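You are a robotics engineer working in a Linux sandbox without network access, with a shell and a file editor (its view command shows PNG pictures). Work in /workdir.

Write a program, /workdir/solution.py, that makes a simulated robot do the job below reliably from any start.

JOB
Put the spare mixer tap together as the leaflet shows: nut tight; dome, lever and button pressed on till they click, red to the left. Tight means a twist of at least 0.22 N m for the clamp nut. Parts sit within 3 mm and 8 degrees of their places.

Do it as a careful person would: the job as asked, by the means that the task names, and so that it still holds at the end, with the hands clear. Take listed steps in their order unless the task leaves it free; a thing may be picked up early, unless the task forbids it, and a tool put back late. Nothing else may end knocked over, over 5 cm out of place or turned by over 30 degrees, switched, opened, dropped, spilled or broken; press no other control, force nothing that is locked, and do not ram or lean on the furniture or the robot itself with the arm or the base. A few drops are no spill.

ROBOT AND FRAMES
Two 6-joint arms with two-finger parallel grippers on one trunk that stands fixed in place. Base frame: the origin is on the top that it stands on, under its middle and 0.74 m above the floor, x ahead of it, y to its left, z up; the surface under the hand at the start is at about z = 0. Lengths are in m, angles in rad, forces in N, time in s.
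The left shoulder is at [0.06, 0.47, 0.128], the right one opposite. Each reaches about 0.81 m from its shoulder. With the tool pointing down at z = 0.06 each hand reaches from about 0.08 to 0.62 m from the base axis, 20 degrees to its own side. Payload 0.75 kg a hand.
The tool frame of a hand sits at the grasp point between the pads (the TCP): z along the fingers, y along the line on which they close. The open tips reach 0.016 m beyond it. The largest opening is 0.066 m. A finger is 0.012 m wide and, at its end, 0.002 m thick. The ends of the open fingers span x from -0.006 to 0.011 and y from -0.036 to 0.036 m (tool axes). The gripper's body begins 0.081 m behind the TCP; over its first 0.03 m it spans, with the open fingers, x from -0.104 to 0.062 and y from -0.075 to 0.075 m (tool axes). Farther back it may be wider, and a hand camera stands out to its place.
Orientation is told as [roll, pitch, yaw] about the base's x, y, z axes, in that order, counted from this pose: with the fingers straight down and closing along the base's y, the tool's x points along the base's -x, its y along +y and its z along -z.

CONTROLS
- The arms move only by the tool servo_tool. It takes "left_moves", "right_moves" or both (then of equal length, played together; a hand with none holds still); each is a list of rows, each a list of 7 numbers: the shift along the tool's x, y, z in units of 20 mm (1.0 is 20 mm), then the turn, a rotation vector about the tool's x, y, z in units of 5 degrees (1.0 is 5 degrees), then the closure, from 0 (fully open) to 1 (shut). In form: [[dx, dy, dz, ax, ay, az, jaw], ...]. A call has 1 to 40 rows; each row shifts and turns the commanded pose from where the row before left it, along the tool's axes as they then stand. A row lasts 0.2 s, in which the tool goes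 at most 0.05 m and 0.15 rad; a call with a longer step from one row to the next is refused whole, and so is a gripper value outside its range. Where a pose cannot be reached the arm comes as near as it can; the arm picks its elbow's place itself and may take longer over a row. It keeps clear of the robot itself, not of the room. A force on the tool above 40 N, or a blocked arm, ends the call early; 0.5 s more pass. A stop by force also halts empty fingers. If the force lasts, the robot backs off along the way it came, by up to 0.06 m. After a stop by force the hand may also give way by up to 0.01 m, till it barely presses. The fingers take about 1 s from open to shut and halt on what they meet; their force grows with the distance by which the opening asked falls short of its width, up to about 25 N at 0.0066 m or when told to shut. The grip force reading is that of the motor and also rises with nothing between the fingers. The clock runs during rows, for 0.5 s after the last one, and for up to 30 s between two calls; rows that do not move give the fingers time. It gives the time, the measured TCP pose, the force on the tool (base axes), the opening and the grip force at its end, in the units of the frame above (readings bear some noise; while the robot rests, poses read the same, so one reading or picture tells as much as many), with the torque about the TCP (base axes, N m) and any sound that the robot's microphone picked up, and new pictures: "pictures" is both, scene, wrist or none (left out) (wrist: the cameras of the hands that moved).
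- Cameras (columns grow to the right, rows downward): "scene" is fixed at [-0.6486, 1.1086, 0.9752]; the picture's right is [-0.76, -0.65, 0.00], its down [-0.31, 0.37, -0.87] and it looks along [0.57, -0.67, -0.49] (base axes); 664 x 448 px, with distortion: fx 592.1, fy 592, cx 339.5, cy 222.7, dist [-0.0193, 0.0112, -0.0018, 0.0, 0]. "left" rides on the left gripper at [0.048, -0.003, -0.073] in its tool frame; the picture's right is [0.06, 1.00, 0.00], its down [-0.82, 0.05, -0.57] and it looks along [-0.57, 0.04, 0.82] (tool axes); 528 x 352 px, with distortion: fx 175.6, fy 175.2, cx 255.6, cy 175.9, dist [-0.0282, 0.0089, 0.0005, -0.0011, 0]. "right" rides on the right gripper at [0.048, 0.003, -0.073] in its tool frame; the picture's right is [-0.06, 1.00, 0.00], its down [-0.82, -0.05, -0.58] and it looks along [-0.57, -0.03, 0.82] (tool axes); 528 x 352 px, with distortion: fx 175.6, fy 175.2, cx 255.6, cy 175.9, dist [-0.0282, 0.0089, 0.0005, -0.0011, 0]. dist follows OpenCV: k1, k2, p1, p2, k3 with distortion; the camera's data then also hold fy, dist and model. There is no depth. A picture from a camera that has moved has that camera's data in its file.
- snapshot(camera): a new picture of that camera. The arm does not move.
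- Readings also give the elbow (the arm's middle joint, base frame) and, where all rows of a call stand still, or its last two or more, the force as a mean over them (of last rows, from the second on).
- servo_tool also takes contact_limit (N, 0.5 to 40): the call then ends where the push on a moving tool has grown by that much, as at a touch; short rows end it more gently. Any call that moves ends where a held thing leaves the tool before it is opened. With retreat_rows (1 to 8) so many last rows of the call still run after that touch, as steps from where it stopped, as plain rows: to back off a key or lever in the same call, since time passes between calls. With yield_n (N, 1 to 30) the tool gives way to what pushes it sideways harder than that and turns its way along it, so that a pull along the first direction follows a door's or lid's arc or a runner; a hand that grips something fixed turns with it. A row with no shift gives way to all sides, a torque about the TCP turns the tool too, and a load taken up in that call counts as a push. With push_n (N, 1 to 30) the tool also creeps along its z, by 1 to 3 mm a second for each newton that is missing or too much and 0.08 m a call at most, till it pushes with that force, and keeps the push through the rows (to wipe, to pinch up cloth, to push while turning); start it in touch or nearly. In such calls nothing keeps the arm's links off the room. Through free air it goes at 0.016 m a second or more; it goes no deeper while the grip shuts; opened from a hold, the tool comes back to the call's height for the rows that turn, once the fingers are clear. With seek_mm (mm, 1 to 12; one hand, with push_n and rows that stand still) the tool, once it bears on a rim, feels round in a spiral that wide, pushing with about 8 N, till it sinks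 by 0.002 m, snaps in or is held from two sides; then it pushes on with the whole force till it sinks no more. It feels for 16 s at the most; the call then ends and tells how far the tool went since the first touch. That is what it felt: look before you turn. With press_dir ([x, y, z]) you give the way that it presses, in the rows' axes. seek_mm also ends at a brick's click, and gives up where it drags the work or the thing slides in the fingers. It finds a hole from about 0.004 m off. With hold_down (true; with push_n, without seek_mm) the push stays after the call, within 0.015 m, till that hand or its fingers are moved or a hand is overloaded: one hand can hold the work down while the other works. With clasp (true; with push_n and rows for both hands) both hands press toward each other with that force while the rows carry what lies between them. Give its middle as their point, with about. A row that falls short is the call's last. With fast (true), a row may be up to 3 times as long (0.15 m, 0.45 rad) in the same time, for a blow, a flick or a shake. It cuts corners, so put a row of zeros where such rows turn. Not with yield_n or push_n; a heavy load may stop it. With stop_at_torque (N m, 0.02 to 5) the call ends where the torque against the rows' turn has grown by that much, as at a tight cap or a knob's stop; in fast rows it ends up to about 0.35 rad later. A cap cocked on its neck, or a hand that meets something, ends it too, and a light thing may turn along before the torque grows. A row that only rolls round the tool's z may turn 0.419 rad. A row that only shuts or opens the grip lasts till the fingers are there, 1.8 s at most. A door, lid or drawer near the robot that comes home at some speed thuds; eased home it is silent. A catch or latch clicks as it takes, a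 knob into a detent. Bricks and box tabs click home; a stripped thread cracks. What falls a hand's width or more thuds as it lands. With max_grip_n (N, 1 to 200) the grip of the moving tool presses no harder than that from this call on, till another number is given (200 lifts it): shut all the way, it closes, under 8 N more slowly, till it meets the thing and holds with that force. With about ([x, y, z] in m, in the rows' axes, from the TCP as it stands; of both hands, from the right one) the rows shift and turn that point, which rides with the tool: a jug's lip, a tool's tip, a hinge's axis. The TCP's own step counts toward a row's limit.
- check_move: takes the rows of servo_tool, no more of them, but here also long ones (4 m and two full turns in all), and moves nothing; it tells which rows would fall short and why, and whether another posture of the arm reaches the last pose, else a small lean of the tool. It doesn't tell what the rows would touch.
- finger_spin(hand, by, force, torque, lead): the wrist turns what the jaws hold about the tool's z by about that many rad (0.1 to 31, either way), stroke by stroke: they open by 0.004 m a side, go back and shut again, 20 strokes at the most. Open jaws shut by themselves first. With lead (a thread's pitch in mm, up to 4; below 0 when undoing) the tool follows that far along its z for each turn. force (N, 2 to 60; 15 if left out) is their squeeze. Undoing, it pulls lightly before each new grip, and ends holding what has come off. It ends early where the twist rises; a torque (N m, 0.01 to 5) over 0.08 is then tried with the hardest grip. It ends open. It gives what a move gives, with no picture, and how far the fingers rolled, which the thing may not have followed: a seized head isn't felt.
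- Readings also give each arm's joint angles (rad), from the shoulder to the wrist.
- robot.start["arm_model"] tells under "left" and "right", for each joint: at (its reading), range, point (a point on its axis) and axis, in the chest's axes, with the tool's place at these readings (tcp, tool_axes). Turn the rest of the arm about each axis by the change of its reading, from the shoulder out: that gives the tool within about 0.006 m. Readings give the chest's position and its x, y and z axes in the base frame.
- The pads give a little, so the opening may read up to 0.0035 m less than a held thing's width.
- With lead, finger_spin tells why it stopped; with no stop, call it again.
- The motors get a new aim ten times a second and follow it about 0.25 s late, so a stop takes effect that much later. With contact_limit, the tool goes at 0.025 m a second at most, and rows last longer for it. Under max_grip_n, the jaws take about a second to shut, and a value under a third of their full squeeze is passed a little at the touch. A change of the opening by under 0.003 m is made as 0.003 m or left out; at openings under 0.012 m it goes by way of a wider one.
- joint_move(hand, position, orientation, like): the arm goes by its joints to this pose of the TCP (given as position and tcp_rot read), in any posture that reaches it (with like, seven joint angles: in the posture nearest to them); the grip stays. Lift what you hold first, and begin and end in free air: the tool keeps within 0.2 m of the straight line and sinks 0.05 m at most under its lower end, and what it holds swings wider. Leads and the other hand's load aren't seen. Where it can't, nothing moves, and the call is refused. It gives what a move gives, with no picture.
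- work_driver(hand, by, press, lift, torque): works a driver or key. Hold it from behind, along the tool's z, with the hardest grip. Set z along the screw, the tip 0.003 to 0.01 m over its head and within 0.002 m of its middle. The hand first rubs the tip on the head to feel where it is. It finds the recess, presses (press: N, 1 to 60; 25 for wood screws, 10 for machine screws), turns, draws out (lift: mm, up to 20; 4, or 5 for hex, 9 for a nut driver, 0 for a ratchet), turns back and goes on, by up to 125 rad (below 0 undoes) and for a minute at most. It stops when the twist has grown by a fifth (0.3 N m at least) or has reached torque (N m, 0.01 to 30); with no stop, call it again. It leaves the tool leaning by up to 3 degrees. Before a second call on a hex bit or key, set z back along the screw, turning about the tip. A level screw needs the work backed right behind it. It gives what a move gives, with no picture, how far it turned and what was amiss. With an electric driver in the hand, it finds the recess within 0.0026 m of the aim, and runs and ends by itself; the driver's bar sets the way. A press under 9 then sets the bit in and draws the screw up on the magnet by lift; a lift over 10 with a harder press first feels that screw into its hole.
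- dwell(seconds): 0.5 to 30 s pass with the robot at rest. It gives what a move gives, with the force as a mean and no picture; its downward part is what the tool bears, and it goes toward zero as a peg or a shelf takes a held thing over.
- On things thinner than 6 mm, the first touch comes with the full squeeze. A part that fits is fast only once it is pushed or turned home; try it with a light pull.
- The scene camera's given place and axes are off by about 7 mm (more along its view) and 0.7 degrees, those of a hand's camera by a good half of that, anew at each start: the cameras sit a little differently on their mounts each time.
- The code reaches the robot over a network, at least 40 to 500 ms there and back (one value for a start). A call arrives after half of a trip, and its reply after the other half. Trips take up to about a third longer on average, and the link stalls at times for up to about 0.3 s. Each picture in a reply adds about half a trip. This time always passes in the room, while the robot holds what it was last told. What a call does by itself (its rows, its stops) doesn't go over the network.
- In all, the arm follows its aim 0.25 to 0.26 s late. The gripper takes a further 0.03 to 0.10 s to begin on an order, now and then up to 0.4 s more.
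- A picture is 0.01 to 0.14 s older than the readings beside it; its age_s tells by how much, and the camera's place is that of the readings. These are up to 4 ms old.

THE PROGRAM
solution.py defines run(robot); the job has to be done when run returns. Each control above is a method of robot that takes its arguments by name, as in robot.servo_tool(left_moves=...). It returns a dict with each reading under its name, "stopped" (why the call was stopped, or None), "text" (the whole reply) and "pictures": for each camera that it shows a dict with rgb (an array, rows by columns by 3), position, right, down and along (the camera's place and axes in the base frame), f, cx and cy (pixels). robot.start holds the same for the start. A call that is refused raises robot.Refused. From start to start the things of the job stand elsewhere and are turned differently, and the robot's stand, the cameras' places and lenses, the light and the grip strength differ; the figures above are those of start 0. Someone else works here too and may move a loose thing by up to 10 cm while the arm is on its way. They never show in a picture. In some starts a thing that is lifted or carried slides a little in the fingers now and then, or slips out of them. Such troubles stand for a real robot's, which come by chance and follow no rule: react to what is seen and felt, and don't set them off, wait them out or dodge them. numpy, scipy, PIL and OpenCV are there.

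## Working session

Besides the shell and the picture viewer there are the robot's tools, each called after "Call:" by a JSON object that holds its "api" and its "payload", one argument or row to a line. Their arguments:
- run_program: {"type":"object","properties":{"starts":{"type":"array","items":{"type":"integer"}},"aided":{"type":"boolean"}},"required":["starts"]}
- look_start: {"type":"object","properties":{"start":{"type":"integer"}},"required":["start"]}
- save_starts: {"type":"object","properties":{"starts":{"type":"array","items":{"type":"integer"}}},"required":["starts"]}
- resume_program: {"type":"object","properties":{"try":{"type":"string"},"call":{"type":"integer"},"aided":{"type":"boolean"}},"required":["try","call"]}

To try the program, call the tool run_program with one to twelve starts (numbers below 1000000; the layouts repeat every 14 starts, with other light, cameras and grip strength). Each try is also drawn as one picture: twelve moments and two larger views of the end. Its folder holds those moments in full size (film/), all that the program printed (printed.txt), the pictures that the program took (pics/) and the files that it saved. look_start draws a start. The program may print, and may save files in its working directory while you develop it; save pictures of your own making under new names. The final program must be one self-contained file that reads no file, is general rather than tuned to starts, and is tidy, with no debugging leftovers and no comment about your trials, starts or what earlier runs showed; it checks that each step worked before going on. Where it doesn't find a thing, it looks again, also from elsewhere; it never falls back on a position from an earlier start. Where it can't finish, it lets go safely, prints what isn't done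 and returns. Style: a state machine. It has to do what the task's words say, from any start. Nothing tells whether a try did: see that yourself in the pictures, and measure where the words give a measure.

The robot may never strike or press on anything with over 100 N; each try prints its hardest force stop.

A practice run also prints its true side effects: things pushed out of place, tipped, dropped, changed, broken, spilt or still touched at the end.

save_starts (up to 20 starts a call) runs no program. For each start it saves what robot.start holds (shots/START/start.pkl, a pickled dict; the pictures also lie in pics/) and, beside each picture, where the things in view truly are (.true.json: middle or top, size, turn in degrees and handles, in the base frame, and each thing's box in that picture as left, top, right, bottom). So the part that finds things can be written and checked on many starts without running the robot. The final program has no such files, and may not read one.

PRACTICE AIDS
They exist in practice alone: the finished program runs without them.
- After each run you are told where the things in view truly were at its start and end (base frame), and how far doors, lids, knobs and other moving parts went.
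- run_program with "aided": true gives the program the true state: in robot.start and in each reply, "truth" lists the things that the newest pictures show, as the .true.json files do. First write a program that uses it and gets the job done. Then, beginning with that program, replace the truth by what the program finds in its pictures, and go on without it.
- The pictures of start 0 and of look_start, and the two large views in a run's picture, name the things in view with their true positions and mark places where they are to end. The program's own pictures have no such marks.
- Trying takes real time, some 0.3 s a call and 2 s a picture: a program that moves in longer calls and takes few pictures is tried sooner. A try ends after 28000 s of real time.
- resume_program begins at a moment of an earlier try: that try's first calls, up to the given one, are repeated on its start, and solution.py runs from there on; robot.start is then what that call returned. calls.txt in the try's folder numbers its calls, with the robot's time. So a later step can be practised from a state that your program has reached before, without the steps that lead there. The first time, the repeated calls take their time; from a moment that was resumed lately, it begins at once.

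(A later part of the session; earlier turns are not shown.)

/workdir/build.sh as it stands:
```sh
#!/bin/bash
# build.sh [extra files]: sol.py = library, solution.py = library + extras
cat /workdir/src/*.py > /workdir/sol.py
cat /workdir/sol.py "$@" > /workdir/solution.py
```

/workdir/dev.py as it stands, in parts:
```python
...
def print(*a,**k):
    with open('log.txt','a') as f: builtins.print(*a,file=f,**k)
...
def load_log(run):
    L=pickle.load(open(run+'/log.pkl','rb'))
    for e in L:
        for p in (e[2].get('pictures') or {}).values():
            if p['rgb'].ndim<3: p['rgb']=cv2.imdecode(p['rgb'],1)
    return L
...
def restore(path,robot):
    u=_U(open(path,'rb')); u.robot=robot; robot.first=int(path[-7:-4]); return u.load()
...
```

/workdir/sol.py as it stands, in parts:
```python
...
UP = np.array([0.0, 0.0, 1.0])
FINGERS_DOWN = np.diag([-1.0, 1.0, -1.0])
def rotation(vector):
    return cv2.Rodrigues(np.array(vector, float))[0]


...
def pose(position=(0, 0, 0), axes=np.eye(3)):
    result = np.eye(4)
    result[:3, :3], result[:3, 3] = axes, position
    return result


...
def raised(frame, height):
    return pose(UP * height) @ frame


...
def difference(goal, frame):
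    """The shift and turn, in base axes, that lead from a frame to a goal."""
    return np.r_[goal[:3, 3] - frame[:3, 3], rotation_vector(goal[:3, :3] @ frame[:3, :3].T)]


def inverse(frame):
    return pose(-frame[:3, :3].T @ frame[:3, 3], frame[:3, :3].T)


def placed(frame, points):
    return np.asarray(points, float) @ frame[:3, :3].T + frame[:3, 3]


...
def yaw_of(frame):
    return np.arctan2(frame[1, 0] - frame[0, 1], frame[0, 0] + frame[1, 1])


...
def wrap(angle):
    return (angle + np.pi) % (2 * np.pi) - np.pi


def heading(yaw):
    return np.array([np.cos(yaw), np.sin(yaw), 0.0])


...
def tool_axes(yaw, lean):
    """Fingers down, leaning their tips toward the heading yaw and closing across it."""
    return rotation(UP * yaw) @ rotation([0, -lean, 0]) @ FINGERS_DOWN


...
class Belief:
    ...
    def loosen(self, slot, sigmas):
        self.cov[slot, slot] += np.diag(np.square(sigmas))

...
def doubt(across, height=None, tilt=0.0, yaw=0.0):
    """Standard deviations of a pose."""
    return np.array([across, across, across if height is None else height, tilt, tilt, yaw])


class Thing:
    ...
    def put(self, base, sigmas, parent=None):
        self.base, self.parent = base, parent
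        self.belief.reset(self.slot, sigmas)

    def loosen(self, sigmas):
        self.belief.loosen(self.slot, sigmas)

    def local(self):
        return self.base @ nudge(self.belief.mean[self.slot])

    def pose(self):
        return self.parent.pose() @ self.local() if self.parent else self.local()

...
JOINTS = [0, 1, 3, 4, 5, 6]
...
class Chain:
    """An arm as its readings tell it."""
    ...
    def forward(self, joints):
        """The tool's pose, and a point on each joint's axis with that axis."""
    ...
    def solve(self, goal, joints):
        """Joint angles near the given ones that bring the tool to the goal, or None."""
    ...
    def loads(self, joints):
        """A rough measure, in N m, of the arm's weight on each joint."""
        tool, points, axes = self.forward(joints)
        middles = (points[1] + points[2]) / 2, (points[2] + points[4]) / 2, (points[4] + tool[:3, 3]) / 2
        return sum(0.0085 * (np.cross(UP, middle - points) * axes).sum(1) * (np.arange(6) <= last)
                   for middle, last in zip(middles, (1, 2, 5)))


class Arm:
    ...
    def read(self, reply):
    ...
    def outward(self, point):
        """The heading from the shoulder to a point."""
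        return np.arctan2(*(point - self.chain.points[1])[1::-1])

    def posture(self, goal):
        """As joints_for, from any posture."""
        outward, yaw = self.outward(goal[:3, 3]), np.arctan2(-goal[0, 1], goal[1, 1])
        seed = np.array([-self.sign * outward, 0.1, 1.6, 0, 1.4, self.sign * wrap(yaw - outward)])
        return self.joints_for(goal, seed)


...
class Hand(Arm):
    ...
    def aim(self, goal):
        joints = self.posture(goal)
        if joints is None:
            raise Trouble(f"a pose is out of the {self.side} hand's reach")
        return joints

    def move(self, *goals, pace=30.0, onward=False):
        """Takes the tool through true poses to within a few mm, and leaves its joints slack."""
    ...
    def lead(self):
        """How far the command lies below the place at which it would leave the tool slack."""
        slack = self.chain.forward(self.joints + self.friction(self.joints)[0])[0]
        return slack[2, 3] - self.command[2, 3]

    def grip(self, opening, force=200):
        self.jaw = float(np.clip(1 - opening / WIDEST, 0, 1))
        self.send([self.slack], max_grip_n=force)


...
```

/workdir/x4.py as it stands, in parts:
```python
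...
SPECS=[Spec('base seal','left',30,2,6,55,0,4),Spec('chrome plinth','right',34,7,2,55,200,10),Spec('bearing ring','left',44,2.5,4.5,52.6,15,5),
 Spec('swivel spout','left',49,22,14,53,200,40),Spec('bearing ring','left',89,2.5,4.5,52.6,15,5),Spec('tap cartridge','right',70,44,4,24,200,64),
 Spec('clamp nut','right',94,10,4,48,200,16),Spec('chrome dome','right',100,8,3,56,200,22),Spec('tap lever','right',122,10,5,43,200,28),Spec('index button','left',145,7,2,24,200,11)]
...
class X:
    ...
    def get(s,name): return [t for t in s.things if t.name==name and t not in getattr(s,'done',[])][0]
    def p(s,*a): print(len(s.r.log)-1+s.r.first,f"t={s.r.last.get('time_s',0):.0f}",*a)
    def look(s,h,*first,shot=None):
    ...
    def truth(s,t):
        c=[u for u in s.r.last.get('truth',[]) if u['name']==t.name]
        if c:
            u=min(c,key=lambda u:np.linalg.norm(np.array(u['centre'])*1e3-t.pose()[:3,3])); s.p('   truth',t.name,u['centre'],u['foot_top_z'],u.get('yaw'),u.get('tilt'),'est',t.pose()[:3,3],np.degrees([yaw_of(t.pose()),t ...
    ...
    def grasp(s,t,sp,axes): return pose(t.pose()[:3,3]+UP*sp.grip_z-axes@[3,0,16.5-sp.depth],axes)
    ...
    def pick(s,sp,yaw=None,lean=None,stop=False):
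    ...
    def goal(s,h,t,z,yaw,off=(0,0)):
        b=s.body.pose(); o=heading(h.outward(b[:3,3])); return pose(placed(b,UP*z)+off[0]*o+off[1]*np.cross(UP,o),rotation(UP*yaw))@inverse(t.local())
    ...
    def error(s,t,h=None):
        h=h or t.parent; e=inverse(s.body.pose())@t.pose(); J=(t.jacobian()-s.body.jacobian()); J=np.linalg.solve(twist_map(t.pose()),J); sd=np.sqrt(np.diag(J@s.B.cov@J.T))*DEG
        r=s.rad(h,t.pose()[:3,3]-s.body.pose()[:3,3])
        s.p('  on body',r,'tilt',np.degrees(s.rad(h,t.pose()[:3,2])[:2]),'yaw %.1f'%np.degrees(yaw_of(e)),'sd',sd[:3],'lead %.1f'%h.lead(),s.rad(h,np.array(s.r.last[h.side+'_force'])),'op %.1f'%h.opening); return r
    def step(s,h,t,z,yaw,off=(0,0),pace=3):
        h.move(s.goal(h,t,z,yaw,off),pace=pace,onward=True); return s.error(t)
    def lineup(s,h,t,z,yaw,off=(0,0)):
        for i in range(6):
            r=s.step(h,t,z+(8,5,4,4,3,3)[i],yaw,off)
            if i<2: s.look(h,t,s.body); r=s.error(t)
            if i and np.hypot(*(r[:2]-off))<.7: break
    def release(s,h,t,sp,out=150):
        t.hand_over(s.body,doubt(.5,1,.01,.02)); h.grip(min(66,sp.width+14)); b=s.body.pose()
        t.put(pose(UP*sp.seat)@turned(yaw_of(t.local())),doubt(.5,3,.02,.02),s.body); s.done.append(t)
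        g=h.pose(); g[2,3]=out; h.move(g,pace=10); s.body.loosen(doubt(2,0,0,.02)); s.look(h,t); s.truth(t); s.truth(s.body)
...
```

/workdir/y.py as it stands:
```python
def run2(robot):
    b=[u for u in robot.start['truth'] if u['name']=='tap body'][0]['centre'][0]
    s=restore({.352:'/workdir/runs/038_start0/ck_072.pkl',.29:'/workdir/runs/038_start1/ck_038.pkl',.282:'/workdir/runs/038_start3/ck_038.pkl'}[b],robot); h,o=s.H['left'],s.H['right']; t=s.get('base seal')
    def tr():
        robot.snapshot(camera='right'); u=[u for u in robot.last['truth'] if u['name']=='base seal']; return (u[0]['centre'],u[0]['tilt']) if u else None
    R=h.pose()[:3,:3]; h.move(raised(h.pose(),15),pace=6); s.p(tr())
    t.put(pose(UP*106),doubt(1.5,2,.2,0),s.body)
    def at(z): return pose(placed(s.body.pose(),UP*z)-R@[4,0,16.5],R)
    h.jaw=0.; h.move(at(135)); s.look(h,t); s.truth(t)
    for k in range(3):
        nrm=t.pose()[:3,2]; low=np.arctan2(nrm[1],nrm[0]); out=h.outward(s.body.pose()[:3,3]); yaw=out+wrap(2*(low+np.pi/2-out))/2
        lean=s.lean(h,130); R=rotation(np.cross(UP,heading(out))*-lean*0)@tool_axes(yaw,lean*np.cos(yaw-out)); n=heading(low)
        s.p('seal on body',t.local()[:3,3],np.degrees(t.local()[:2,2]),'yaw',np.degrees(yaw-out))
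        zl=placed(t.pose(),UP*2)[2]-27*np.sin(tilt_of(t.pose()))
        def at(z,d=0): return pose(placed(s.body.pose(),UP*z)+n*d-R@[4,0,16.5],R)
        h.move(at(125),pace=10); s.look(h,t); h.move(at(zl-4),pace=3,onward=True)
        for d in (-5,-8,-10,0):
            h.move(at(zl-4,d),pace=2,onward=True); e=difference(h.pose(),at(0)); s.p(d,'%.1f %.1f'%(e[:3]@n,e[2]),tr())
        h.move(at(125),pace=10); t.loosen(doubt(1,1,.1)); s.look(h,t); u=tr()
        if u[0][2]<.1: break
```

```bash
cd /workdir && grep -v " look \|err " runs/030_start1/log.txt | cut -c1-175 | sed -n '22,80p'
```

```text
30 t=51   on body [-0.9   1.42 91.88] tilt [-0.03 -0.13] yaw 125.9 sd [0.52 0.51 3.63] lead -0.4 [-15.52   0.36  -6.  ] op 53.6
31 t=52    truth base seal [0.385, 0.162, 0.011] [0.002, 0.019] 60.0 10 est [291.43  -2.59  92.4 ] [-99.1    0.15]
31 t=52   on body [-0.9   1.4  92.37] tilt [ 0.05 -0.14] yaw 125.9 sd [0.55 0.55 4.71] lead -0.1 [-13.42   0.33  -5.  ] op 53.6
32 t=54   on body [-0.39 -0.3  78.66] tilt [0.14 0.15] yaw 125.4 sd [0.59 0.59 4.71] lead -2.3 [-5.11  1.15 -2.5 ] op 53.6
33 t=55    truth base seal [0.385, 0.162, 0.011] [0.002, 0.019] 60.0 10 est [290.03  -4.05  78.86] [-99.65   0.18]
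33 t=55   on body [-0.27 -0.42 78.82] tilt [0.14 0.11] yaw 125.3 sd [0.63 0.62 5.58] lead -2.2 [-0.41  0.76  0.1 ] op 53.6
34 t=57   on body [ 0.64  0.9  71.71] tilt [-0.24 -0.21] yaw 125.3 sd [0.65 0.65 5.58] lead -0.0 [ 0.74  1.75 -2.1 ] op 53.6
35 t=58    truth base seal [0.385, 0.162, 0.011] [0.002, 0.019] 60.0 10 est [291.18  -4.47  72.  ] [-99.67   0.34]
35 t=58   on body [ 0.64  0.52 71.97] tilt [-0.24 -0.24] yaw 125.3 sd [0.7  0.69 6.33] lead 0.0 [ 0.7   1.22 -1.5 ] op 53.6
36 t=61   on body [-0.56 -1.32 56.37] tilt [0.24 0.21] yaw 125.5 sd [0.73 0.72 6.34] lead -2.0 [ 1.61  0.34 -1.  ] op 53.6
37 t=62    truth base seal [0.385, 0.162, 0.011] [0.002, 0.019] 60.0 10 est [288.98  -4.32  56.49] [-99.42   0.32]
37 t=62   on body [-0.46 -1.36 56.47] tilt [0.24 0.21] yaw 125.5 sd [0.79 0.78 7.01] lead -1.9 [ 1.03 -0.16  0.5 ] op 53.6
38 t=64   on body [ 1.13  0.31 48.45] tilt [-0.37 -0.13] yaw 125.6 sd [0.81 0.81 7.01] lead -0.7 [-1.03 -0.06 -1.5 ] op 53.6
39 t=65    truth base seal [0.385, 0.162, 0.011] [0.002, 0.019] 60.0 10 est [290.84  -4.79  49.33] [-99.41   9.09]
39 t=65   on body [ 0.72  0.08 49.3 ] tilt [ 0.59 -9.04] yaw 125.5 sd [0.71 0.55 4.41] lead -0.7 [-1.57  0.88 -0.8 ] op 53.6
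40 t=67   on body [ 0.54 -1.1  42.14] tilt [-0.38  0.33] yaw 125.8 sd [0.86 0.75 4.43] lead 5.4 [ 2.78 -0.47  4.7 ] op 53.3
41 t=68    truth base seal [0.385, 0.162, 0.011] [0.002, 0.019] 60.0 10 est [289.64  -5.22  42.22] [-99.17   0.44]
41 t=68   on body [ 0.6  -1.14 42.18] tilt [-0.36  0.25] yaw 125.8 sd [0.77 0.63 5.33] lead 5.4 [ 2.91 -0.42  4.7 ] op 53.3
44 t=74    truth base seal [0.385, 0.162, 0.011] [0.002, 0.019] 60.0 10 est [290.22  -4.04  30.03] [-99.33   0.04]
44 t=74    truth tap body [0.29, -0.002, 0.054] [0.0, 0.108] 135.0 0 est [290.24  -4.05   0.03] [134.91   0.04]
CHECKPOINT 44 base seal done
45 t=78 pick chrome plinth [52.71  5.  ]
56 t=94 grip 54.699999999999996 32.8
57 t=95 in hand [ 3.51 -0.15 21.99]
60 t=101 in hand [ 3.56 -0.06 21.85] tilt 0.8024184142787427 54.699999999999996
60 t=101    truth chrome plinth [0.253, -0.219, 0.055] [0.05, 0.06] -89.0 0 est [ 254.25 -217.82   49.7 ] [-89.16   0.8 ]
62 t=106   on body [ -0.01  -0.88 130.97] tilt [ 0.78 -0.01] yaw 147.2 sd [0.21 0.21 0.37] lead -0.9 [ 9.35 -0.4   2.7 ] op 54.7
62 t=106    truth chrome plinth [0.291, -0.003, 0.136] [0.131, 0.142] -78.0 1 est [291.02  -2.49 131.1 ] [-77.98   0.78]
62 t=106    truth tap body [0.29, -0.002, 0.054] [0.0, 0.108] 135.0 0 est [290.23  -2.09   0.13] [134.8    0.09]
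64 t=108   on body [  0.67  -1.61 119.25] tilt [0.18 0.47] yaw 147.3 sd [0.16 0.16 0.3 ] lead -2.5 [ 6.8 -0.2 -0.4] op 54.7
65 t=110   on body [  0.05   0.43 112.99] tilt [ 0.19 -0.1 ] yaw 147.3 sd [0.24 0.23 0.34] lead -5.5 [-8.05 -0.17 -8.2 ] op 54.7
66 t=111   on body [  0.22   0.42 113.35] tilt [ 0.21 -0.14] yaw 147.2 sd [0.14 0.13 0.26] lead -5.2 [-6.04 -0.63 -6.3 ] op 54.7
67 t=112   on body [  0.73  -0.76 112.69] tilt [-0.03  0.25] yaw 147.3 sd [0.18 0.17 0.28] lead -5.6 [ 0.04 -0.31 -4.6 ] op 54.7
68 t=113   on body [  0.47  -0.5  112.89] tilt [-0.02  0.2 ] yaw 147.3 sd [0.13 0.12 0.24] lead -5.4 [-2.51 -0.34 -4.7 ] op 54.7
CHECKPOINT 68 chrome plinth lined up
69 t=115   on body [ -0.39   0.24 106.69] tilt [0.09 0.09] yaw 147.4 sd [0.21 0.2  0.28] lead -4.7 [ 4.29 -1.24 -1.5 ] op 54.7
70 t=116    truth chrome plinth [0.29, -0.004, 0.112] [0.107, 0.118] -78.0 1 est [289.86  -2.5  107.02] [-77.93   0.09]
71 t=118   on body [  0.43   0.32 101.97] tilt [-0.32 -0.09] yaw 147.1 sd [0.27 0.27 0.33] lead -3.5 [-7.87  0.14 -7.  ] op 54.7
72 t=119    truth chrome plinth [0.29, -0.003, 0.108] [0.101, 0.114] -78.0 2 est [290.2   -2.02 102.79] [-78.23   1.27]
72 t=119   on body [  0.34   0.19 102.66] tilt [-1.26  0.16] yaw 147.0 sd [0.17 0.16 0.37] lead -3.1 [-7.7  -0.67 -6.9 ] op 54.7
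73 t=121   on body [ 0.44  0.29 93.75] tilt [-0.21 -0.17] yaw 147.4 sd [0.24 0.23 0.4 ] lead -1.4 [-2.19 -0.3  -5.  ] op 54.7
74 t=122    truth chrome plinth [0.29, -0.003, 0.099] [0.093, 0.105] -78.0 2 est [290.23  -1.85  93.89] [-77.9    1.25]
74 t=122   on body [ 0.53  0.26 93.77] tilt [-1.24  0.08] yaw 147.4 sd [0.19 0.18 0.43] lead -1.2 [-3.31 -0.07 -4.3 ] op 54.7
75 t=124   on body [-0.17  0.15 80.29] tilt [ 0.   -0.01] yaw 147.1 sd [0.25 0.25 0.46] lead -0.7 [ 9.3  -0.32  1.6 ] op 54.7
76 t=125    truth chrome plinth [0.29, -0.003, 0.086] [0.078, 0.093] -79.0 3 est [289.9   -2.36  78.89] [-78.22   0.8 ]
76 t=125   on body [-0.05  0.29 78.76] tilt [0.62 0.51] yaw 147.1 sd [0.29 0.29 1.09] lead -0.9 [12.92 -1.11  1.9 ] op 54.7
77 t=127   on body [ 0.3   0.36 69.91] tilt [0.11 0.03] yaw 147.1 sd [0.36 0.36 1.11] lead 1.5 [ 3.58 -0.02  0.4 ] op 54.7
78 t=128    truth chrome plinth [0.29, -0.002, 0.077] [0.069, 0.084] -79.0 4 est [289.87  -2.05  70.03] [-78.19   0.39]
78 t=128   on body [ 0.22  0.38 69.91] tilt [-0.16 -0.36] yaw 147.1 sd [0.35 0.34 1.4 ] lead 1.5 [ 3.13 -0.47  1.  ] op 54.7
79 t=130   on body [ 0.06  0.15 54.02] tilt [-0.27 -0.09] yaw 147.5 sd [0.42 0.42 1.42] lead 0.0 [-2.95  0.11 -3.4 ] op 54.7
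80 t=131    truth chrome plinth [0.29, -0.002, 0.061] [0.053, 0.068] -79.0 4 est [289.97  -2.18  53.67] [-77.82   0.38]
80 t=131   on body [ 0.22  0.11 53.55] tilt [-0.36 -0.12] yaw 147.5 sd [0.38 0.35 1.31] lead 0.1 [-3.35  0.47 -3.3 ] op 54.7
81 t=133   on body [ 0.07  0.05 42.86] tilt [-0.03 -0.  ] yaw 147.3 sd [0.41 0.39 1.32] lead -0.2 [-0.4   0.14 -2.  ] op 54.7
82 t=134    truth chrome plinth [0.29, -0.002, 0.05] [0.043, 0.057] -79.0 3 est [289.8   -2.33  43.15] [-78.08   0.09]
82 t=134   on body [ 0.05  0.1  43.03] tilt [-0.09 -0.01] yaw 147.3 sd [0.43 0.39 1.3 ] lead -0.1 [-0.99 -0.93 -3.  ] op 54.7
83 t=136   on body [-0.36  0.33 30.92] tilt [ 0.25 -0.07] yaw 147.3 sd [0.47 0.43 1.31] lead -0.2 [11.18 -0.3   1.6 ] op 54.4
84 t=137    truth chrome plinth [0.29, -0.002, 0.038] [0.032, 0.045] -80.0 3 est [289.49  -2.48  31.03] [-78.03   1.27]
84 t=137   on body [-0.24  0.32 30.91] tilt [ 1.   -0.78] yaw 147.3 sd [0.36 0.34 1.12] lead -0.2 [10.24 -0.43  1.2 ] op 54.4
87 t=143    truth chrome plinth [0.29, -0.002, 0.037] [0.032, 0.042] -80.0 0 est [289.75  -2.85  32.95] [-77.83   0.38]
```

```bash
cd /workdir && python3 - <<'EOF'
s=open('y.py').read()
s=s.replace("    R=h.pose()[:3,:3]; h.move","    o.move(pose(o.pose()[:3,3]+[-20,-50,0],o.pose()[:3,:3]))\n    R=h.pose()[:3,:3]; h.move")
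s=s[:s.index("    for k in range(3)")]+'''    nrm=t.pose()[:3,2]; low=np.arctan2(nrm[1],nrm[0]); out=h.outward(s.body.pose()[:3,3]); yaw=out+wrap(2*(low+np.pi/2-out))/2
    R=tool_axes(yaw,0); n=heading(low)
    def at(z,d=0): return pose(placed(s.body.pose(),UP*z)+n*d-R@[4,0,16.5],R)
    def rep(w): e=difference(h.pose(),at(0)); s.p(w,'%.1f %.1f %.1f op %.1f lead %.1f'%(e[:3]@n,e[:3]@np.cross(UP,n),e[2],h.opening,h.lead()),tr())
    h.move(at(125),pace=10); s.look(h,t); h.move(at(112),pace=3,onward=True); h.move(at(90),pace=3,onward=True); rep('down')
    h.grip(0,10); rep('grip'); t.put(pose(UP*103),doubt(1,2,.1,0),s.body); s.look(h,t); s.p('seal on body',t.local()[:3,3],np.degrees(t.local()[:2,2]))
    h.grip(60); rep('open'); t.loosen(doubt(.5,1,.05)); s.look(h,t); s.p('seal on body',t.local()[:3,3],np.degrees(t.local()[:2,2]))
    h.grip(0,20); rep('grip')
    for z in (86,80,70,60):
        h.move(at(z),pace=3,onward=True); rep(z)
    h.grip(60); rep('open')
'''
open('y.py','w').write(s)
EOF
./build.sh dev.py x4.py y.py
```

```text
(no output)
```

Call:
{"api": "resume_program", "payload": {
  "try": "038_start3",
  "call": 38,
  "aided": true
}}

```text
start 3: the program ran to its end; ended at 108 s after 28 calls; force stops 0; side effects: none; picture: runs/046_start3/film.png
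truly, at the start (base frame, m): tap body middle [0.282, 0.0, 0.054], turned -130.0 degrees; base seal middle [0.252, 0.191, 0.014], turned -90.0 degrees; chrome plinth middle [0.252, -0.221, 0.009], turned -90.0 degrees; bearing ring middle [0.34, 0.191, 0.015], turned -90.0 degrees; swivel spout middle [0.372, 0.279, 0.033], turned -90.0 degrees; bearing ring middle [0.428, 0.191, 0.015], turned -90.0 degrees; tap cartridge middle [0.427, -0.309, 0.036], turned -90.0 degrees; clamp nut middle [0.34, -0.221, 0.012], turned -90.0 degrees; chrome dome middle [0.428, -0.221, 0.015], turned -90.0 degrees; tap lever middle [0.292, -0.309, 0.018], turned -90.0 degrees; index button middle [0.271, 0.378, 0.006], turned 40.0 degrees; green tray middle [0.34, 0.235, 0.013], turned -90.0 degrees; yellow tray middle [0.34, -0.265, 0.006], turned -90.0 degrees; tap leaflet middle [0.606, -0.002, 0.133], turned -87.0 degrees
truly, at the end (base frame, m): tap body middle [0.283, -0.001, 0.054], turned -130.0 degrees; base seal middle [0.301, -0.024, 0.06], turned -114.0 degrees; chrome plinth middle [0.252, -0.221, 0.009], turned -90.0 degrees; bearing ring middle [0.34, 0.191, 0.015], turned -90.0 degrees; swivel spout middle [0.372, 0.279, 0.033], turned -90.0 degrees; bearing ring middle [0.428, 0.191, 0.015], turned -90.0 degrees; tap cartridge middle [0.427, -0.309, 0.036], turned -90.0 degrees; clamp nut middle [0.34, -0.221, 0.012], turned -90.0 degrees; chrome dome middle [0.428, -0.221, 0.015], turned -90.0 degrees; tap lever middle [0.292, -0.309, 0.018], turned -90.0 degrees; index button middle [0.271, 0.378, 0.006], turned 40.0 degrees; yellow tray middle [0.34, -0.265, 0.006], turned -90.0 degrees; green tray middle [0.34, 0.235, 0.013], turned -90.0 degrees; tap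 leaflet middle [0.606, -0.002, 0.133], turned -87.0 degrees
```

```bash
cd /workdir && for d in runs/046*; do echo $d; grep -v "taken\| look " $d/log.txt | cut -c1-200 ; done
```

```text
runs/046_start3
41 t=0 ([0.284, -0.001, 0.104], 25)
43 t=73    truth base seal [0.284, -0.001, 0.104] [0.088, 0.119] -103.0 25 est [283.22  -1.07 102.98] [-130.41   25.94]
48 t=0 down 1.0 -0.1 90.9 op 66.0 lead 1.0 ([0.284, -0.001, 0.104], 25)
50 t=0 grip 2.4 0.9 91.0 op 48.3 lead 1.1 ([0.284, -0.001, 0.104], 29)
51 t=90 seal on body [  0.   0. 103.] [0. 0.]
53 t=0 open 2.5 0.5 91.1 op 60.3 lead 1.1 ([0.284, -0.001, 0.104], 28)
54 t=92 seal on body [  0.   0. 103.] [0. 0.]
56 t=0 grip -0.1 -1.3 91.1 op 41.6 lead 1.1 ([0.302, -0.01, 0.087], 87)
58 t=0 86 -0.1 -1.5 90.7 op 41.6 lead 5.8 ([0.302, -0.01, 0.087], 87)
60 t=0 80 -0.1 -1.1 88.4 op 41.7 lead 14.2 ([0.302, -0.01, 0.087], 87)
62 t=0 70 0.2 -0.1 70.8 op 41.7 lead 14.9 ([0.303, -0.01, 0.086], 89)
64 t=0 60 0.4 -0.0 64.7 op 41.7 lead 19.5 ([0.303, -0.01, 0.085], 90)
66 t=0 open 0.3 0.2 64.6 op 59.7 lead 19.4 ([0.301, -0.024, 0.06], 90)
```

```bash
cd /workdir && python3 - <<'EOF'
s=open('y.py').read()
s=s[:s.index("    h.move(at(125)")]+'''    def see():
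        t.put(pose(UP*104),doubt(1,2,.15,0),s.body); s.look(h,t); s.p('seal on body',t.local()[:3,3],np.degrees(t.local()[:2,2]))
    h.move(at(125),pace=10); s.look(h,t); h.move(at(112),pace=3,onward=True); h.move(at(90),pace=3,onward=True); rep('down')
    h.move(at(90,-8),pace=2,onward=True); rep('push'); h.move(at(90,0),at(125),pace=4); see()
    nrm=t.pose()[:3,2]; low=np.arctan2(nrm[1],nrm[0]); yaw=out+wrap(2*(low+np.pi/2-out))/2; R=tool_axes(yaw,0); n=heading(low); s.p(np.degrees(yaw-out))
    h.jaw=1-46/66; h.move(at(125)); s.look(h,t); h.move(at(114),pace=3,onward=True); rep('over')
    for z in (108,105,102,98,92,80,60):
        h.move(at(z),pace=3,onward=True); rep(z)
        if h.lead()>20: break
'''
open('y.py','w').write(s)
EOF
./build.sh dev.py x4.py y.py
```

```text
(no output)
```

Call:
{"api": "resume_program", "payload": {
  "try": "038_start3",
  "call": 38,
  "aided": true
}}

```text
start 3: the program ran to its end; ended at 111 s after 32 calls; force stops 0; side effects: mixer seal is still touched; picture: runs/047_start3/film.png
truly, at the start (base frame, m): tap body middle [0.282, 0.0, 0.054], turned -130.0 degrees; base seal middle [0.252, 0.191, 0.014], turned -90.0 degrees; chrome plinth middle [0.252, -0.221, 0.009], turned -90.0 degrees; bearing ring middle [0.34, 0.191, 0.015], turned -90.0 degrees; swivel spout middle [0.372, 0.279, 0.033], turned -90.0 degrees; bearing ring middle [0.428, 0.191, 0.015], turned -90.0 degrees; tap cartridge middle [0.427, -0.309, 0.036], turned -90.0 degrees; clamp nut middle [0.34, -0.221, 0.012], turned -90.0 degrees; chrome dome middle [0.428, -0.221, 0.015], turned -90.0 degrees; tap lever middle [0.292, -0.309, 0.018], turned -90.0 degrees; index button middle [0.271, 0.378, 0.006],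 turned 40.0 degrees; green tray middle [0.34, 0.235, 0.013], turned -90.0 degrees; yellow tray middle [0.34, -0.265, 0.006], turned -90.0 degrees; tap leaflet middle [0.606, -0.002, 0.133], turned -87.0 degrees
truly, at the end (base frame, m): tap body middle [0.282, 0.0, 0.054], turned -130.0 degrees; base seal middle [0.282, 0.0, 0.057], turned -102.0 degrees; chrome plinth middle [0.252, -0.221, 0.009], turned -90.0 degrees; bearing ring middle [0.34, 0.191, 0.015], turned -90.0 degrees; swivel spout middle [0.372, 0.279, 0.033], turned -90.0 degrees; bearing ring middle [0.428, 0.191, 0.015], turned -90.0 degrees; tap cartridge middle [0.427, -0.309, 0.036], turned -90.0 degrees; clamp nut middle [0.34, -0.221, 0.012], turned -90.0 degrees; tap lever middle [0.292, -0.309, 0.018], turned -90.0 degrees; index button middle [0.271, 0.378, 0.006], turned 40.0 degrees; yellow tray middle [0.34, -0.265, 0.006], turned -90.0 degrees; green tray middle [0.34, 0.235, 0.013], turned -90.0 degrees; tap leaflet middle [0.606, -0.002, 0.133], turned -87.0 degrees
```

```bash
cd /workdir && for d in runs/047*; do echo $d; grep -v "taken\| look " $d/log.txt | cut -c1-200 ; done
```

```text
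runs/047_start3
41 t=0 ([0.284, -0.001, 0.104], 25)
43 t=73    truth base seal [0.284, -0.001, 0.104] [0.088, 0.119] -103.0 25 est [283.22  -1.07 102.98] [-130.41   25.94]
48 t=0 down 1.2 -0.4 91.1 op 66.0 lead 0.5 ([0.284, -0.001, 0.104], 25)
50 t=0 push -5.7 -0.0 88.5 op 66.0 lead -0.9 ([0.284, -0.001, 0.104], 26)
52 t=90 seal on body [ -0.27   0.13 102.96] [-5.43 22.05]
52 t=90 -51.5975770935728
56 t=0 over 0.1 -0.3 113.7 op 46.0 lead 0.8 ([0.283, -0.001, 0.104], 16)
58 t=0 108 0.0 -0.4 113.4 op 46.4 lead 6.3 ([0.282, -0.001, 0.104], 16)
60 t=0 105 -1.5 -0.5 105.2 op 46.0 lead 6.4 ([0.282, -0.001, 0.103], 2)
62 t=0 102 -0.7 -0.2 104.1 op 46.1 lead 8.5 ([0.282, -0.001, 0.102], 0)
64 t=0 98 -0.7 -0.5 103.2 op 46.0 lead 13.7 ([0.282, -0.001, 0.101], 1)
66 t=0 92 -0.3 -0.5 93.4 op 46.3 lead 15.1 ([0.282, -0.001, 0.091], 0)
68 t=0 80 -0.1 -0.4 79.7 op 46.2 lead 14.8 ([0.282, -0.001, 0.078], 0)
70 t=0 60 1.0 -0.3 58.9 op 46.4 lead 13.7 ([0.282, 0.0, 0.057], 0)
```

```bash
cd /workdir && cat > an1.py <<'EOF'
exec(open('sol.py').read()); exec(open('dev.py').read())
import sys
L=load_log('runs/047_start3'); L0=load_log('runs/038_start3')
ch=Chain(L0[0][2],'left')
def rd(r): return pose(1000*np.array(r['left_position']),Rotation.from_euler('xyz',r['left_tcp_rot']).as_matrix()@FINGERS_DOWN)
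cmd=rd(L0[0][2])
for i,(n,k,r,_) in enumerate(L0[1:39]+L[1:]):
    if 'left_moves' not in k: continue
    for row in k['left_moves']: cmd=cmd@pose(np.array(row[:3])*20,rotation(np.radians(np.array(row[3:6])*5)))
    if 'now the measured' in r['text']: cmd=rd(r)
    if i<50: continue
    q=ch.solve(rd(r),np.array(r['left_joint angles'])[JOINTS]); c=ch.solve(cmd,q); tool,p,a=ch.forward(q); lev=np.cross(a,tool[:3,3]-p)
    _,s,e=ch.loads(q)[:3]; mid=np.array([0,11-2.35*s,22-6.8*e,0,0,0])
    print(i+1,tool[2,3].round(1),(c-q)*1000-mid,'lever z',-lev[:,2].round(0),r['left_force'],r['left_ft_torque'])
EOF
python3 an1.py; cat sysid.py | head -40
```

```text
51 144.7 [ 0.26 -6.83 14.34  3.8  -6.55  4.98] lever z [  0. 521. 295.  -5.  -5.   0.] [-1.9, 5.1, -3.7] [0.03, 0.07, -0.03]
52 144.8 [ 0.64 -6.87 14.74  3.05 -6.28  5.34] lever z [  0. 521. 295.  -5.  -4.   0.] [1.0, -1.2, 0.8] [0.27, 0.13, -0.02]
53 145.0 [ 0.43 -5.65 13.02  4.42 -5.76 -0.74] lever z [  0. 521. 295.  -5.  -5.   0.] [-0.2, 3.9, -1.0] [0.25, 0.11, 0.02]
54 145.2 [-0.12 -4.56 11.82  5.64 -4.05 -1.22] lever z [  0. 521. 295.  -5.  -4.   0.] [-0.6, 2.0, -1.4] [0.24, 0.1, 0.0]
55 132.9 [ 0.23 -7.31 15.64  3.2  -6.18 -2.51] lever z [  0. 520. 295.  -7.  -5.   0.] [7.5, -14.1, 5.7] [0.34, 0.22, -0.02]
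57 132.6 [-1.43  1.08 19.16  5.63 -7.94 -4.51] lever z [  0. 520. 297.  -6.  -3.   0.] [8.5, -16.9, 13.3] [0.41, 0.41, -0.02]
59 124.4 [-2.42  5.81 11.44  1.27 -3.62 -5.04] lever z [  0. 519. 295.  -7.  -4.   0.] [-5.3, 10.7, -2.8] [-0.36, -0.09, 0.05]
61 123.3 [-4.08 12.18  7.36  2.17 -1.17 -3.34] lever z [  0. 519. 296.  -6.  -4.   0.] [1.9, -3.4, 7.3] [0.17, 0.17, 0.05]
63 122.4 [-5.02 18.23 14.17  0.26 -9.67 -0.79] lever z [  0. 520. 296.  -6.  -4.   0.] [-5.9, 7.9, 4.7] [0.06, -0.03, -0.01]
65 112.6 [-6.01 20.78 14.48 -0.16 -9.31 -0.68] lever z [  0. 520. 295.  -6.  -4.   0.] [2.1, -10.2, 13.9] [0.45, 0.11, -0.02]
67 98.9 [-6.12 20.85 13.46 -2.01 -6.7  -2.58] lever z [  0. 520. 294.  -6.  -4.   0.] [2.7, -12.8, 14.7] [0.4, 0.11, 0.0]
69 78.0 [-6.7  15.89 18.6   1.23 -6.88 -0.48] lever z [  0. 521. 291.  -5.  -5.   0.] [-0.5, -4.0, 10.2] [0.15, -0.05, -0.06]
import pickle,numpy as np,sys
from kin import *
np.set_printoptions(precision=1,suppress=True,linewidth=200)
L=pickle.load(open(sys.argv[1]+'/log.pkl','rb'))
st=L[0][2]
for side in ('left','right'):
  K=Kin(st,side); qp=None; D=[]
  for i,(n,k,r,note) in enumerate(L):
    if not note or note[0]!=side: continue
    q=np.array(r[side+'_joint angles'])[IDX]; p,R,J=K.fk(q)
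    qm=K.ik(np.array(r[side+'_position']),rpy2R(r[side+'_tcp_rot']),q)
    qc=K.ik(note[1],note[2],q)
    if qp is not None: D.append((qm-qp,qm-qc,k[side+'_moves'][-1][:6]==[0]*6,qm,i))
    if side=='left' and i<26: print(i,len(k['left_moves']),'fkerr',(p-r['left_position'])*1e3,'dq',(qm-qp)*1e3 if qp is not None else '','q-qc',(qm-qc)*1e3)
    qp=qm
  dq=np.array([d[0] for d in D])*1e3;e=np.array([d[1] for d in D])*1e3; h=np.array([d[2] for d in D]); Q=np.array([d[3] for d in D]); I=np.array([d[4] for d in D])
  for j in range(6):
    for nm,m in (('sysid',np.arange(len(D))<60),('rest',np.arange(len(D))>=60)):
      print(side,j,nm,*[f'{t}: n={mm.sum()} {e[mm,j].mean():.1f}+-{e[mm,j].std():.1f}' for t,mm in (('up',m&(dq[:,j]>3)),('dn',m&(dq[:,j]<-3)),('uph',m&h&(dq[:,j]>3)),('dnh',m&h&(dq[:,j]<-3))) if mm.any()],sep=' | ')
```

```bash
cd /workdir && ls runs/030_start1/*.pkl; python3 - <<'EOF'
import json
for s in range(14):
    T={}
    for c in ('scene','left','right'):
        for t in json.load(open(f'shots/{s}/pics/000_{c}.true.json'))['things']: T[t['name']]=t
    print(s,[(k,T[k]['centre'][:2],T[k].get('yaw')) for k in ('tap leaflet','tap body','index button') if k in T],[k for k in T if not any(w in k for w in ('tap','seal','chrome','ring','spout','nut','button','tray'))])
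EOF
cat >> x4.py <<'EOF'
def plan(s,h,t,sp,keyed,arm=None):
    b=s.body.pose(); best=None; out=h.outward(b[:3,3]); p=t.pose()
    for psi in np.radians(np.arange(-70,71,10)):
        yaw=out+psi-yaw_of(b)+yaw_of(p) if keyed else h.outward(p[:3,3])
        if arm is not None and abs(np.cos(yaw+np.pi/2-yaw_of(p)+np.pi/2))>np.cos(arm): continue
        for lean in np.radians([0,5,10,15,20,25,30]):
            g=s.grasp(t,sp,tool_axes(yaw,lean)); rel=inverse(p)@g; a=out+psi-yaw+yaw_of(p)
            qs=[h.posture(x) for x in (g,raised(g,100),pose(b[:3,3]+UP*(max(108,sp.seat+15)+30),rotation(UP*a))@rel,pose(b[:3,3]+UP*sp.seat,rotation(UP*a))@rel)]
            if all(q is not None and q[2]>.65 for q in qs):
                c=lean+.15*abs(psi)+.02*abs(qs[0][5])
                if best is None or c<best[0]: best=(c,yaw,lean,a,psi)
                break
    s.p('plan',np.degrees(best[1:])); return best[1:4]
def carry2(s,h,t,z,yaw):
    g=s.goal(h,t,z+28,yaw); a=t.pose(); rel=inverse(t.local()); q0,q1=h.joints,h.aim(g); e=g@t.local()
    turn=wrap(yaw-yaw_of(a)); want=(q1[5]-q0[5])*h.sign+h.outward(e[:3,3])-h.outward(a[:3,3]); turn+=2*np.pi*np.round((want-turn)/(2*np.pi))
    p0=np.r_[a[:2,3],e[2,3]]; n=int(abs(turn)/.5)+2
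    h.move(*[pose(p0+(e[:3,3]-p0)*k/n,rotation(UP*(yaw_of(a)+turn*k/n)))@rel for k in range(n+1)])
    s.body.loosen(doubt(2,0,0,.02)); t.loosen(doubt(.3,.3,.02,.01)); s.look(h,t,s.body); s.error(t); s.truth(t); s.truth(s.body)
    h.move(s.goal(h,t,z+14,yaw),pace=6); s.look(h,t,s.body); s.error(t)
EOF
cat > y.py <<'EOF'
def run2(robot):
    import glob
    s=restore(sorted(glob.glob('/workdir/runs/030_start1/ck*'))[-1],robot); sp=SPECS[3]; h=s.H['left']; t=s.get(sp.name); sp.seat=47
    yaw,lean,a=plan(s,h,t,sp,True,np.radians(42)); h.move(raised(h.pose(),20))
    s.pick(sp,yaw,lean); carry2(s,h,t,108,a); s.lineup(h,t,108,a)
    for z in (107,103,98,90,80,70,60,52,47,45):
        s.step(h,t,z,a); s.look(h,t,s.body); s.truth(t)
        if h.lead()>22: break
    s.release(h,t,sp)
EOF
./build.sh dev.py x4.py y.py
```

```text
runs/030_start1/ck_025.pkl
runs/030_start1/ck_044.pkl
runs/030_start1/ck_068.pkl
runs/030_start1/ck_087.pkl
runs/030_start1/ck_113.pkl
runs/030_start1/ck_132.pkl
runs/030_start1/log.pkl
0 [('tap leaflet', [0.607, 0.014], -90.0), ('tap body', [0.352, -0.004], -153.0), ('index button', [0.2, 0.373], -87.0)] []
1 [('tap leaflet', [0.604, -0.001], -90.0), ('tap body', [0.29, -0.002], 135.0), ('index button', [0.26, 0.381], 152.0)] ['yellow tea towel']
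2 [('tap leaflet', [0.615, -0.015], -90.0), ('tap body', [0.36, -0.014], 50.0), ('index button', [0.23, 0.359], -160.0)] []
3 [('tap leaflet', [0.606, -0.002], -87.0), ('tap body', [0.282, 0.0], -130.0), ('index button', [0.271, 0.378], 40.0)] []
4 [('tap leaflet', [0.565, 0.019], -90.0), ('tap body', [0.314, -0.042], -24.0), ('index button', [0.166, 0.35], -124.0)] ['yellow tea towel']
5 [('tap leaflet', [0.603, -0.001], -90.0), ('tap body', [0.294, -0.041], 3.0), ('index button', [0.217, 0.272], 145.0)] []
6 [('tap leaflet', [0.61, -0.052], -89.0), ('tap body', [0.284, -0.021], 114.0), ('index button', [0.276, 0.376], -89.0)] []
7 [('tap leaflet', [0.61, 0.004], -91.0), ('tap body', [0.318, -0.013], -67.0), ('index button', [0.24, 0.275], -94.0)] []
8 [('tap leaflet', [0.606, -0.041], -91.0), ('tap body', [0.328, -0.013], 28.0), ('index button', [0.238, 0.262], -89.0)] ['yellow tea towel']
9 [('tap leaflet', [0.607, -0.028], -92.0), ('tap body', [0.345, -0.017], -28.0), ('index button', [0.259, 0.381], 65.0)] []
10 [('tap leaflet', [0.615, -0.015], -90.0), ('tap body', [0.331, -0.007], 109.0), ('index button', [0.217, 0.363], -86.0)] []
11 [('tap leaflet', [0.616, -0.016], -90.0), ('tap body', [0.397, -0.018], 70.0), ('index button', [0.214, 0.25], -9.0)] ['yellow tea towel']
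12 [('tap leaflet', [0.615, -0.015], -90.0), ('tap body', [0.331, 0.005], 74.0), ('index button', [0.25, 0.309], 174.0)] []
13 [('tap leaflet', [0.602, -0.079], -90.0), ('tap body', [0.368, -0.023], 148.0), ('index button', [0.285, 0.348], -179.0)] ['yellow tea towel']
```

Call:
{"api": "resume_program", "payload": {
  "try": "030_start1",
  "call": 132,
  "aided": true
}}

```text
start 1: the program ran to its end; ended at 299 s after 49 calls; force stops 0; side effects: none; picture: runs/048_start1/film.png
truly, at the start (base frame, m): tap body middle [0.29, -0.002, 0.054], turned 135.0 degrees; base seal middle [0.249, 0.197, 0.014], turned -91.0 degrees; chrome plinth middle [0.252, -0.218, 0.009], turned -89.0 degrees; bearing ring middle [0.337, 0.196, 0.015], turned -91.0 degrees; swivel spout middle [0.371, 0.283, 0.033], turned -91.0 degrees; bearing ring middle [0.425, 0.194, 0.015], turned -91.0 degrees; tap cartridge middle [0.428, -0.303, 0.036], turned -89.0 degrees; clamp nut middle [0.34, -0.216, 0.012], turned -89.0 degrees; chrome dome middle [0.428, -0.214, 0.015], turned -89.0 degrees; tap lever middle [0.294, -0.305, 0.018], turned -89.0 degrees; index button middle [0.26, 0.381, 0.006], turned 152.0 degrees; yellow tray middle [0.341, -0.26, 0.006], turned -89.0 degrees; green tray middle [0.337, 0.24, 0.013], turned -91.0 degrees; tap leaflet middle [0.604, -0.001, 0.133], turned -90.0 degrees; yellow tea towel middle [0.288, -0.587, 0.028], its own corners [[0.285, -0.63, 0.001], [0.256, -0.708, 0.001], [0.338, -0.592, 0.001], [0.334, -0.452, 0.001]], 19% lying open
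truly, at the end (base frame, m): tap body middle [0.29, -0.002, 0.054], turned 135.0 degrees; base seal middle [0.384, 0.162, 0.011], turned 60.0 degrees; chrome plinth middle [0.29, -0.002, 0.037], turned -80.0 degrees; bearing ring middle [0.29, -0.002, 0.045], turned -112.0 degrees; swivel spout middle [0.339, 0.038, 0.075], turned 130.0 degrees; bearing ring middle [0.426, 0.196, 0.015], turned -90.0 degrees; tap cartridge middle [0.428, -0.303, 0.036], turned -89.0 degrees; clamp nut middle [0.34, -0.216, 0.012], turned -89.0 degrees; chrome dome middle [0.428, -0.214, 0.015], turned -89.0 degrees; tap lever middle [0.294, -0.305, 0.018], turned -89.0 degrees; index button middle [0.26, 0.381, 0.006], turned 152.0 degrees; yellow tray middle [0.341, -0.26, 0.006], turned -89.0 degrees; green tray middle [0.337, 0.241, 0.013], turned -91.0 degrees; tap leaflet middle [0.604, -0.001, 0.133], turned -90.0 degrees; yellow tea towel middle [0.288, -0.587, 0.028], its own corners [[0.285, -0.63, 0.001], [0.256, -0.708, 0.001], [0.338, -0.592, 0.001], [0.334, -0.452, 0.001]], 19% lying open
```

```bash
cd /workdir && for d in runs/048*; do echo $d; grep -v "taken\| err " $d/log.txt | cut -c1-160 | sed 's/cam moved.*//' ; done
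```

```text
runs/048_start1
132 t=216 plan [-320.07    0.    134.9   -30.  ]
133 t=217 pick swivel spout [-320.07    0.  ]
135 t=223 look l {'tray': 1.0, 'spout': 0.81} 
137 t=226 look l {'tray': 1.0, 'spout': 0.75, 'ring': 1.0} 
139 t=229 look l {'tray': 1.0, 'spout': 0.71, 'ring': 1.0} 
145 t=239 look l {'tray': 1.0, 'spout': 0.72, 'ring': 0.83} 
146 t=241 grip 52.6 33.3
147 t=242 look l {'tray': 1.0, 'spout': 0.75, 'ring': 0.82} 
147 t=242 in hand [ 3.52 -0.1  24.32]
150 t=247 look l {'tray': 1.0, 'spout': 0.28, 'ring': 1.0} 
150 t=247 in hand [ 3.52 -0.1  24.32] tilt 0.39519356928429905 52.2
150 t=247    truth swivel spout [0.368, 0.288, 0.06] [0.006, 0.113] -93.0 18 est [431.53 283.62  45.88] [-90.64   0.4 ]
152 t=255 look l {'tray': 0.93, 'body': 0.76, 'spout': 0.44} 
152 t=255   on body [  1.78   2.13 132.16] tilt [ 0.6  -0.17] yaw 0.2 sd [0.5  0.51 0.55] lead -3.8 [-3.27  0.14 -4.2 ] op 52.2
152 t=255    truth swivel spout [0.34, 0.041, 0.146] [0.093, 0.198] 133.0 17 est [291.86  -3.56 132.26] [135.08   0.62]
152 t=255    truth tap body [0.29, -0.002, 0.054] [0.0, 0.108] 135.0 0 est [289.17  -2.88   0.1 ] [134.92   0.1 ]
154 t=258 look l {'tray': 0.93, 'body': 0.63, 'spout': 0.39} 
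154 t=258   on body [  1.24   1.24 115.95] tilt [ 0.77 -0.13] yaw 0.1 sd [0.48 0.48 0.51] lead -5.9 [12.21 -0.01  1.3 ] op 52.2
155 t=259   on body [ -0.21   0.28 116.09] tilt [-0.03  0.04] yaw 0.1 sd [0.53 0.53 0.55] lead -5.8 [ 4.45 -1.14 -1.7 ] op 52.2
156 t=260 look l {'tray': 0.9, 'body': 0.71, 'spout': 0.3} 
156 t=260   on body [ -0.26   0.36 116.13] tilt [-0.14  0.06] yaw 0.1 sd [0.48 0.48 0.5 ] lead -5.6 [ 2.91 -0.4  -2.  ] op 52.2
157 t=262   on body [  0.13   0.24 115.24] tilt [-0.31 -0.3 ] yaw 0.2 sd [0.49 0.49 0.51] lead -3.3 [17.62  0.41  4.2 ] op 52.2
158 t=263 look l {'tray': 0.9, 'body': 0.74, 'spout': 0.42} 
158 t=263   on body [  0.04   0.11 115.17] tilt [-0.33 -0.32] yaw 0.1 sd [0.47 0.47 0.49] lead -3.4 [16.3   1.38  3.8 ] op 52.2
159 t=265   on body [  0.85  -0.4  113.64] tilt [-0.8   0.02] yaw -0.2 sd [0.49 0.49 0.51] lead 3.2 [6.92 0.79 3.8 ] op 52.2
160 t=266 look l {'tray': 0.9, 'body': 0.72, 'spout': 0.58} 
160 t=266    truth swivel spout [0.337, 0.04, 0.132] [0.086, 0.178] 132.0 13 est [288.86  -3.94 113.34] [135.98   2.22]
161 t=268   on body [  1.    -1.24 111.18] tilt [-0.86 -0.19] yaw -0.4 sd [0.29 0.31 0.33] lead 11.4 [-10.14  -0.61   1.4 ] op 52.2
162 t=269 look l {'tray': 0.9, 'body': 0.66, 'spout': 0.4} 
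162 t=269    truth swivel spout [0.337, 0.038, 0.135] [0.095, 0.174] 130.0 8 est [288.05  -4.15 111.28] [134.62   0.84]
163 t=271   on body [-1.2   0.84 83.63] tilt [1.26 0.1 ] yaw 0.1 sd [0.31 0.32 0.35] lead -3.1 [ 6.53  0.19 -2.4 ] op 52.2
164 t=272 look l {'tray': 0.85, 'body': 0.81, 'spout': 0.34} 
164 t=272    truth swivel spout [0.338, 0.037, 0.117] [0.085, 0.15] 130.0 2 est [288.79  -1.71  84.  ] [135.11   1.23]
165 t=274   on body [-1.34  0.32 85.07] tilt [0.84 0.14] yaw -0.1 sd [0.23 0.27 0.28] lead -8.1 [14.19 -0.47 -0.4 ] op 52.2
166 t=275 look l {'tray': 0.91, 'body': 0.88, 'spout': 0.35} 
166 t=275    truth swivel spout [0.338, 0.037, 0.118] [0.087, 0.15] 130.0 2 est [288.53  -1.83  85.29] [134.82   0.85]
167 t=277   on body [-1.22  0.67 78.84] tilt [ 0.14 -0.13] yaw -0.1 sd [0.29 0.31 0.32] lead -9.2 [ 1.78  0.48 -6.3 ] op 52.2
168 t=278 look l {'tray': 0.89, 'body': 0.88, 'spout': 0.25} 
168 t=278    truth swivel spout [0.338, 0.038, 0.112] [0.081, 0.144] 130.0 2 est [288.78  -1.85  79.09] [134.84   0.25]
169 t=280   on body [-0.84  0.42 73.67] tilt [ 0.   -0.12] yaw -0.1 sd [0.24 0.27 0.28] lead -5.4 [-3.79 -0.74 -3.5 ] op 52.2
170 t=281 look l {'tray': 0.88, 'body': 0.77, 'spout': 0.28} 
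170 t=281    truth swivel spout [0.338, 0.038, 0.107] [0.076, 0.138] 130.0 1 est [288.86  -2.25  73.84] [134.84   0.14]
171 t=284   on body [ 0.2   0.21 61.82] tilt [-0.27  0.12] yaw -0.0 sd [0.28 0.3  0.31] lead -3.5 [ 2.14  0.31 -2.6 ] op 52.2
172 t=284 look l {'tray': 0.81, 'body': 0.59, 'spout': 0.28} 
172 t=284    truth swivel spout [0.338, 0.037, 0.094] [0.064, 0.124] 130.0 1 est [289.04  -3.32  62.06] [134.96   0.29]
173 t=287   on body [ 0.12  0.62 51.69] tilt [ 0.18 -0.15] yaw 0.3 sd [0.23 0.26 0.26] lead -3.9 [-12.67   0.63  -6.3 ] op 52.2
174 t=288 look l {'tray': 0.81, 'body': 0.65, 'spout': 0.31} 
174 t=288    truth swivel spout [0.338, 0.037, 0.084] [0.054, 0.114] 130.0 1 est [289.15  -3.14  51.96] [135.28   0.27]
175 t=290   on body [ 0.09  0.25 46.71] tilt [-0.12  0.13] yaw -0.0 sd [0.25 0.27 0.26] lead -4.1 [8.8  0.78 0.6 ] op 52.2
176 t=290 look l {'tray': 0.89, 'body': 0.69, 'spout': 0.37} 
176 t=290    truth swivel spout [0.338, 0.037, 0.078] [0.049, 0.108] 130.0 1 est [288.84  -3.32  46.82] [134.84   0.11]
177 t=292   on body [ 0.25  0.29 46.32] tilt [-0.05 -0.13] yaw -0.1 sd [0.19 0.22 0.21] lead -2.8 [-8.33  0.66 -4.7 ] op 52.2
178 t=293 look l {'tray': 0.84, 'body': 0.68, 'spout': 0.44} 
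178 t=293    truth swivel spout [0.338, 0.037, 0.078] [0.048, 0.108] 130.0 1 est [288.97  -3.45  46.48] [134.81   0.15]
181 t=298 look l {'tray': 1.0, 'body': 0.76, 'spout': 0.69} 
181 t=298    truth swivel spout [0.339, 0.038, 0.075] [0.043, 0.107] 130.0 2 est [288.52  -3.97  48.25] [135.27   0.46]
181 t=298    truth tap body [0.29, -0.002, 0.054] [0.0, 0.108] 135.0 0 est [288.96  -3.56   0.12] [134.88   0.1 ]
```

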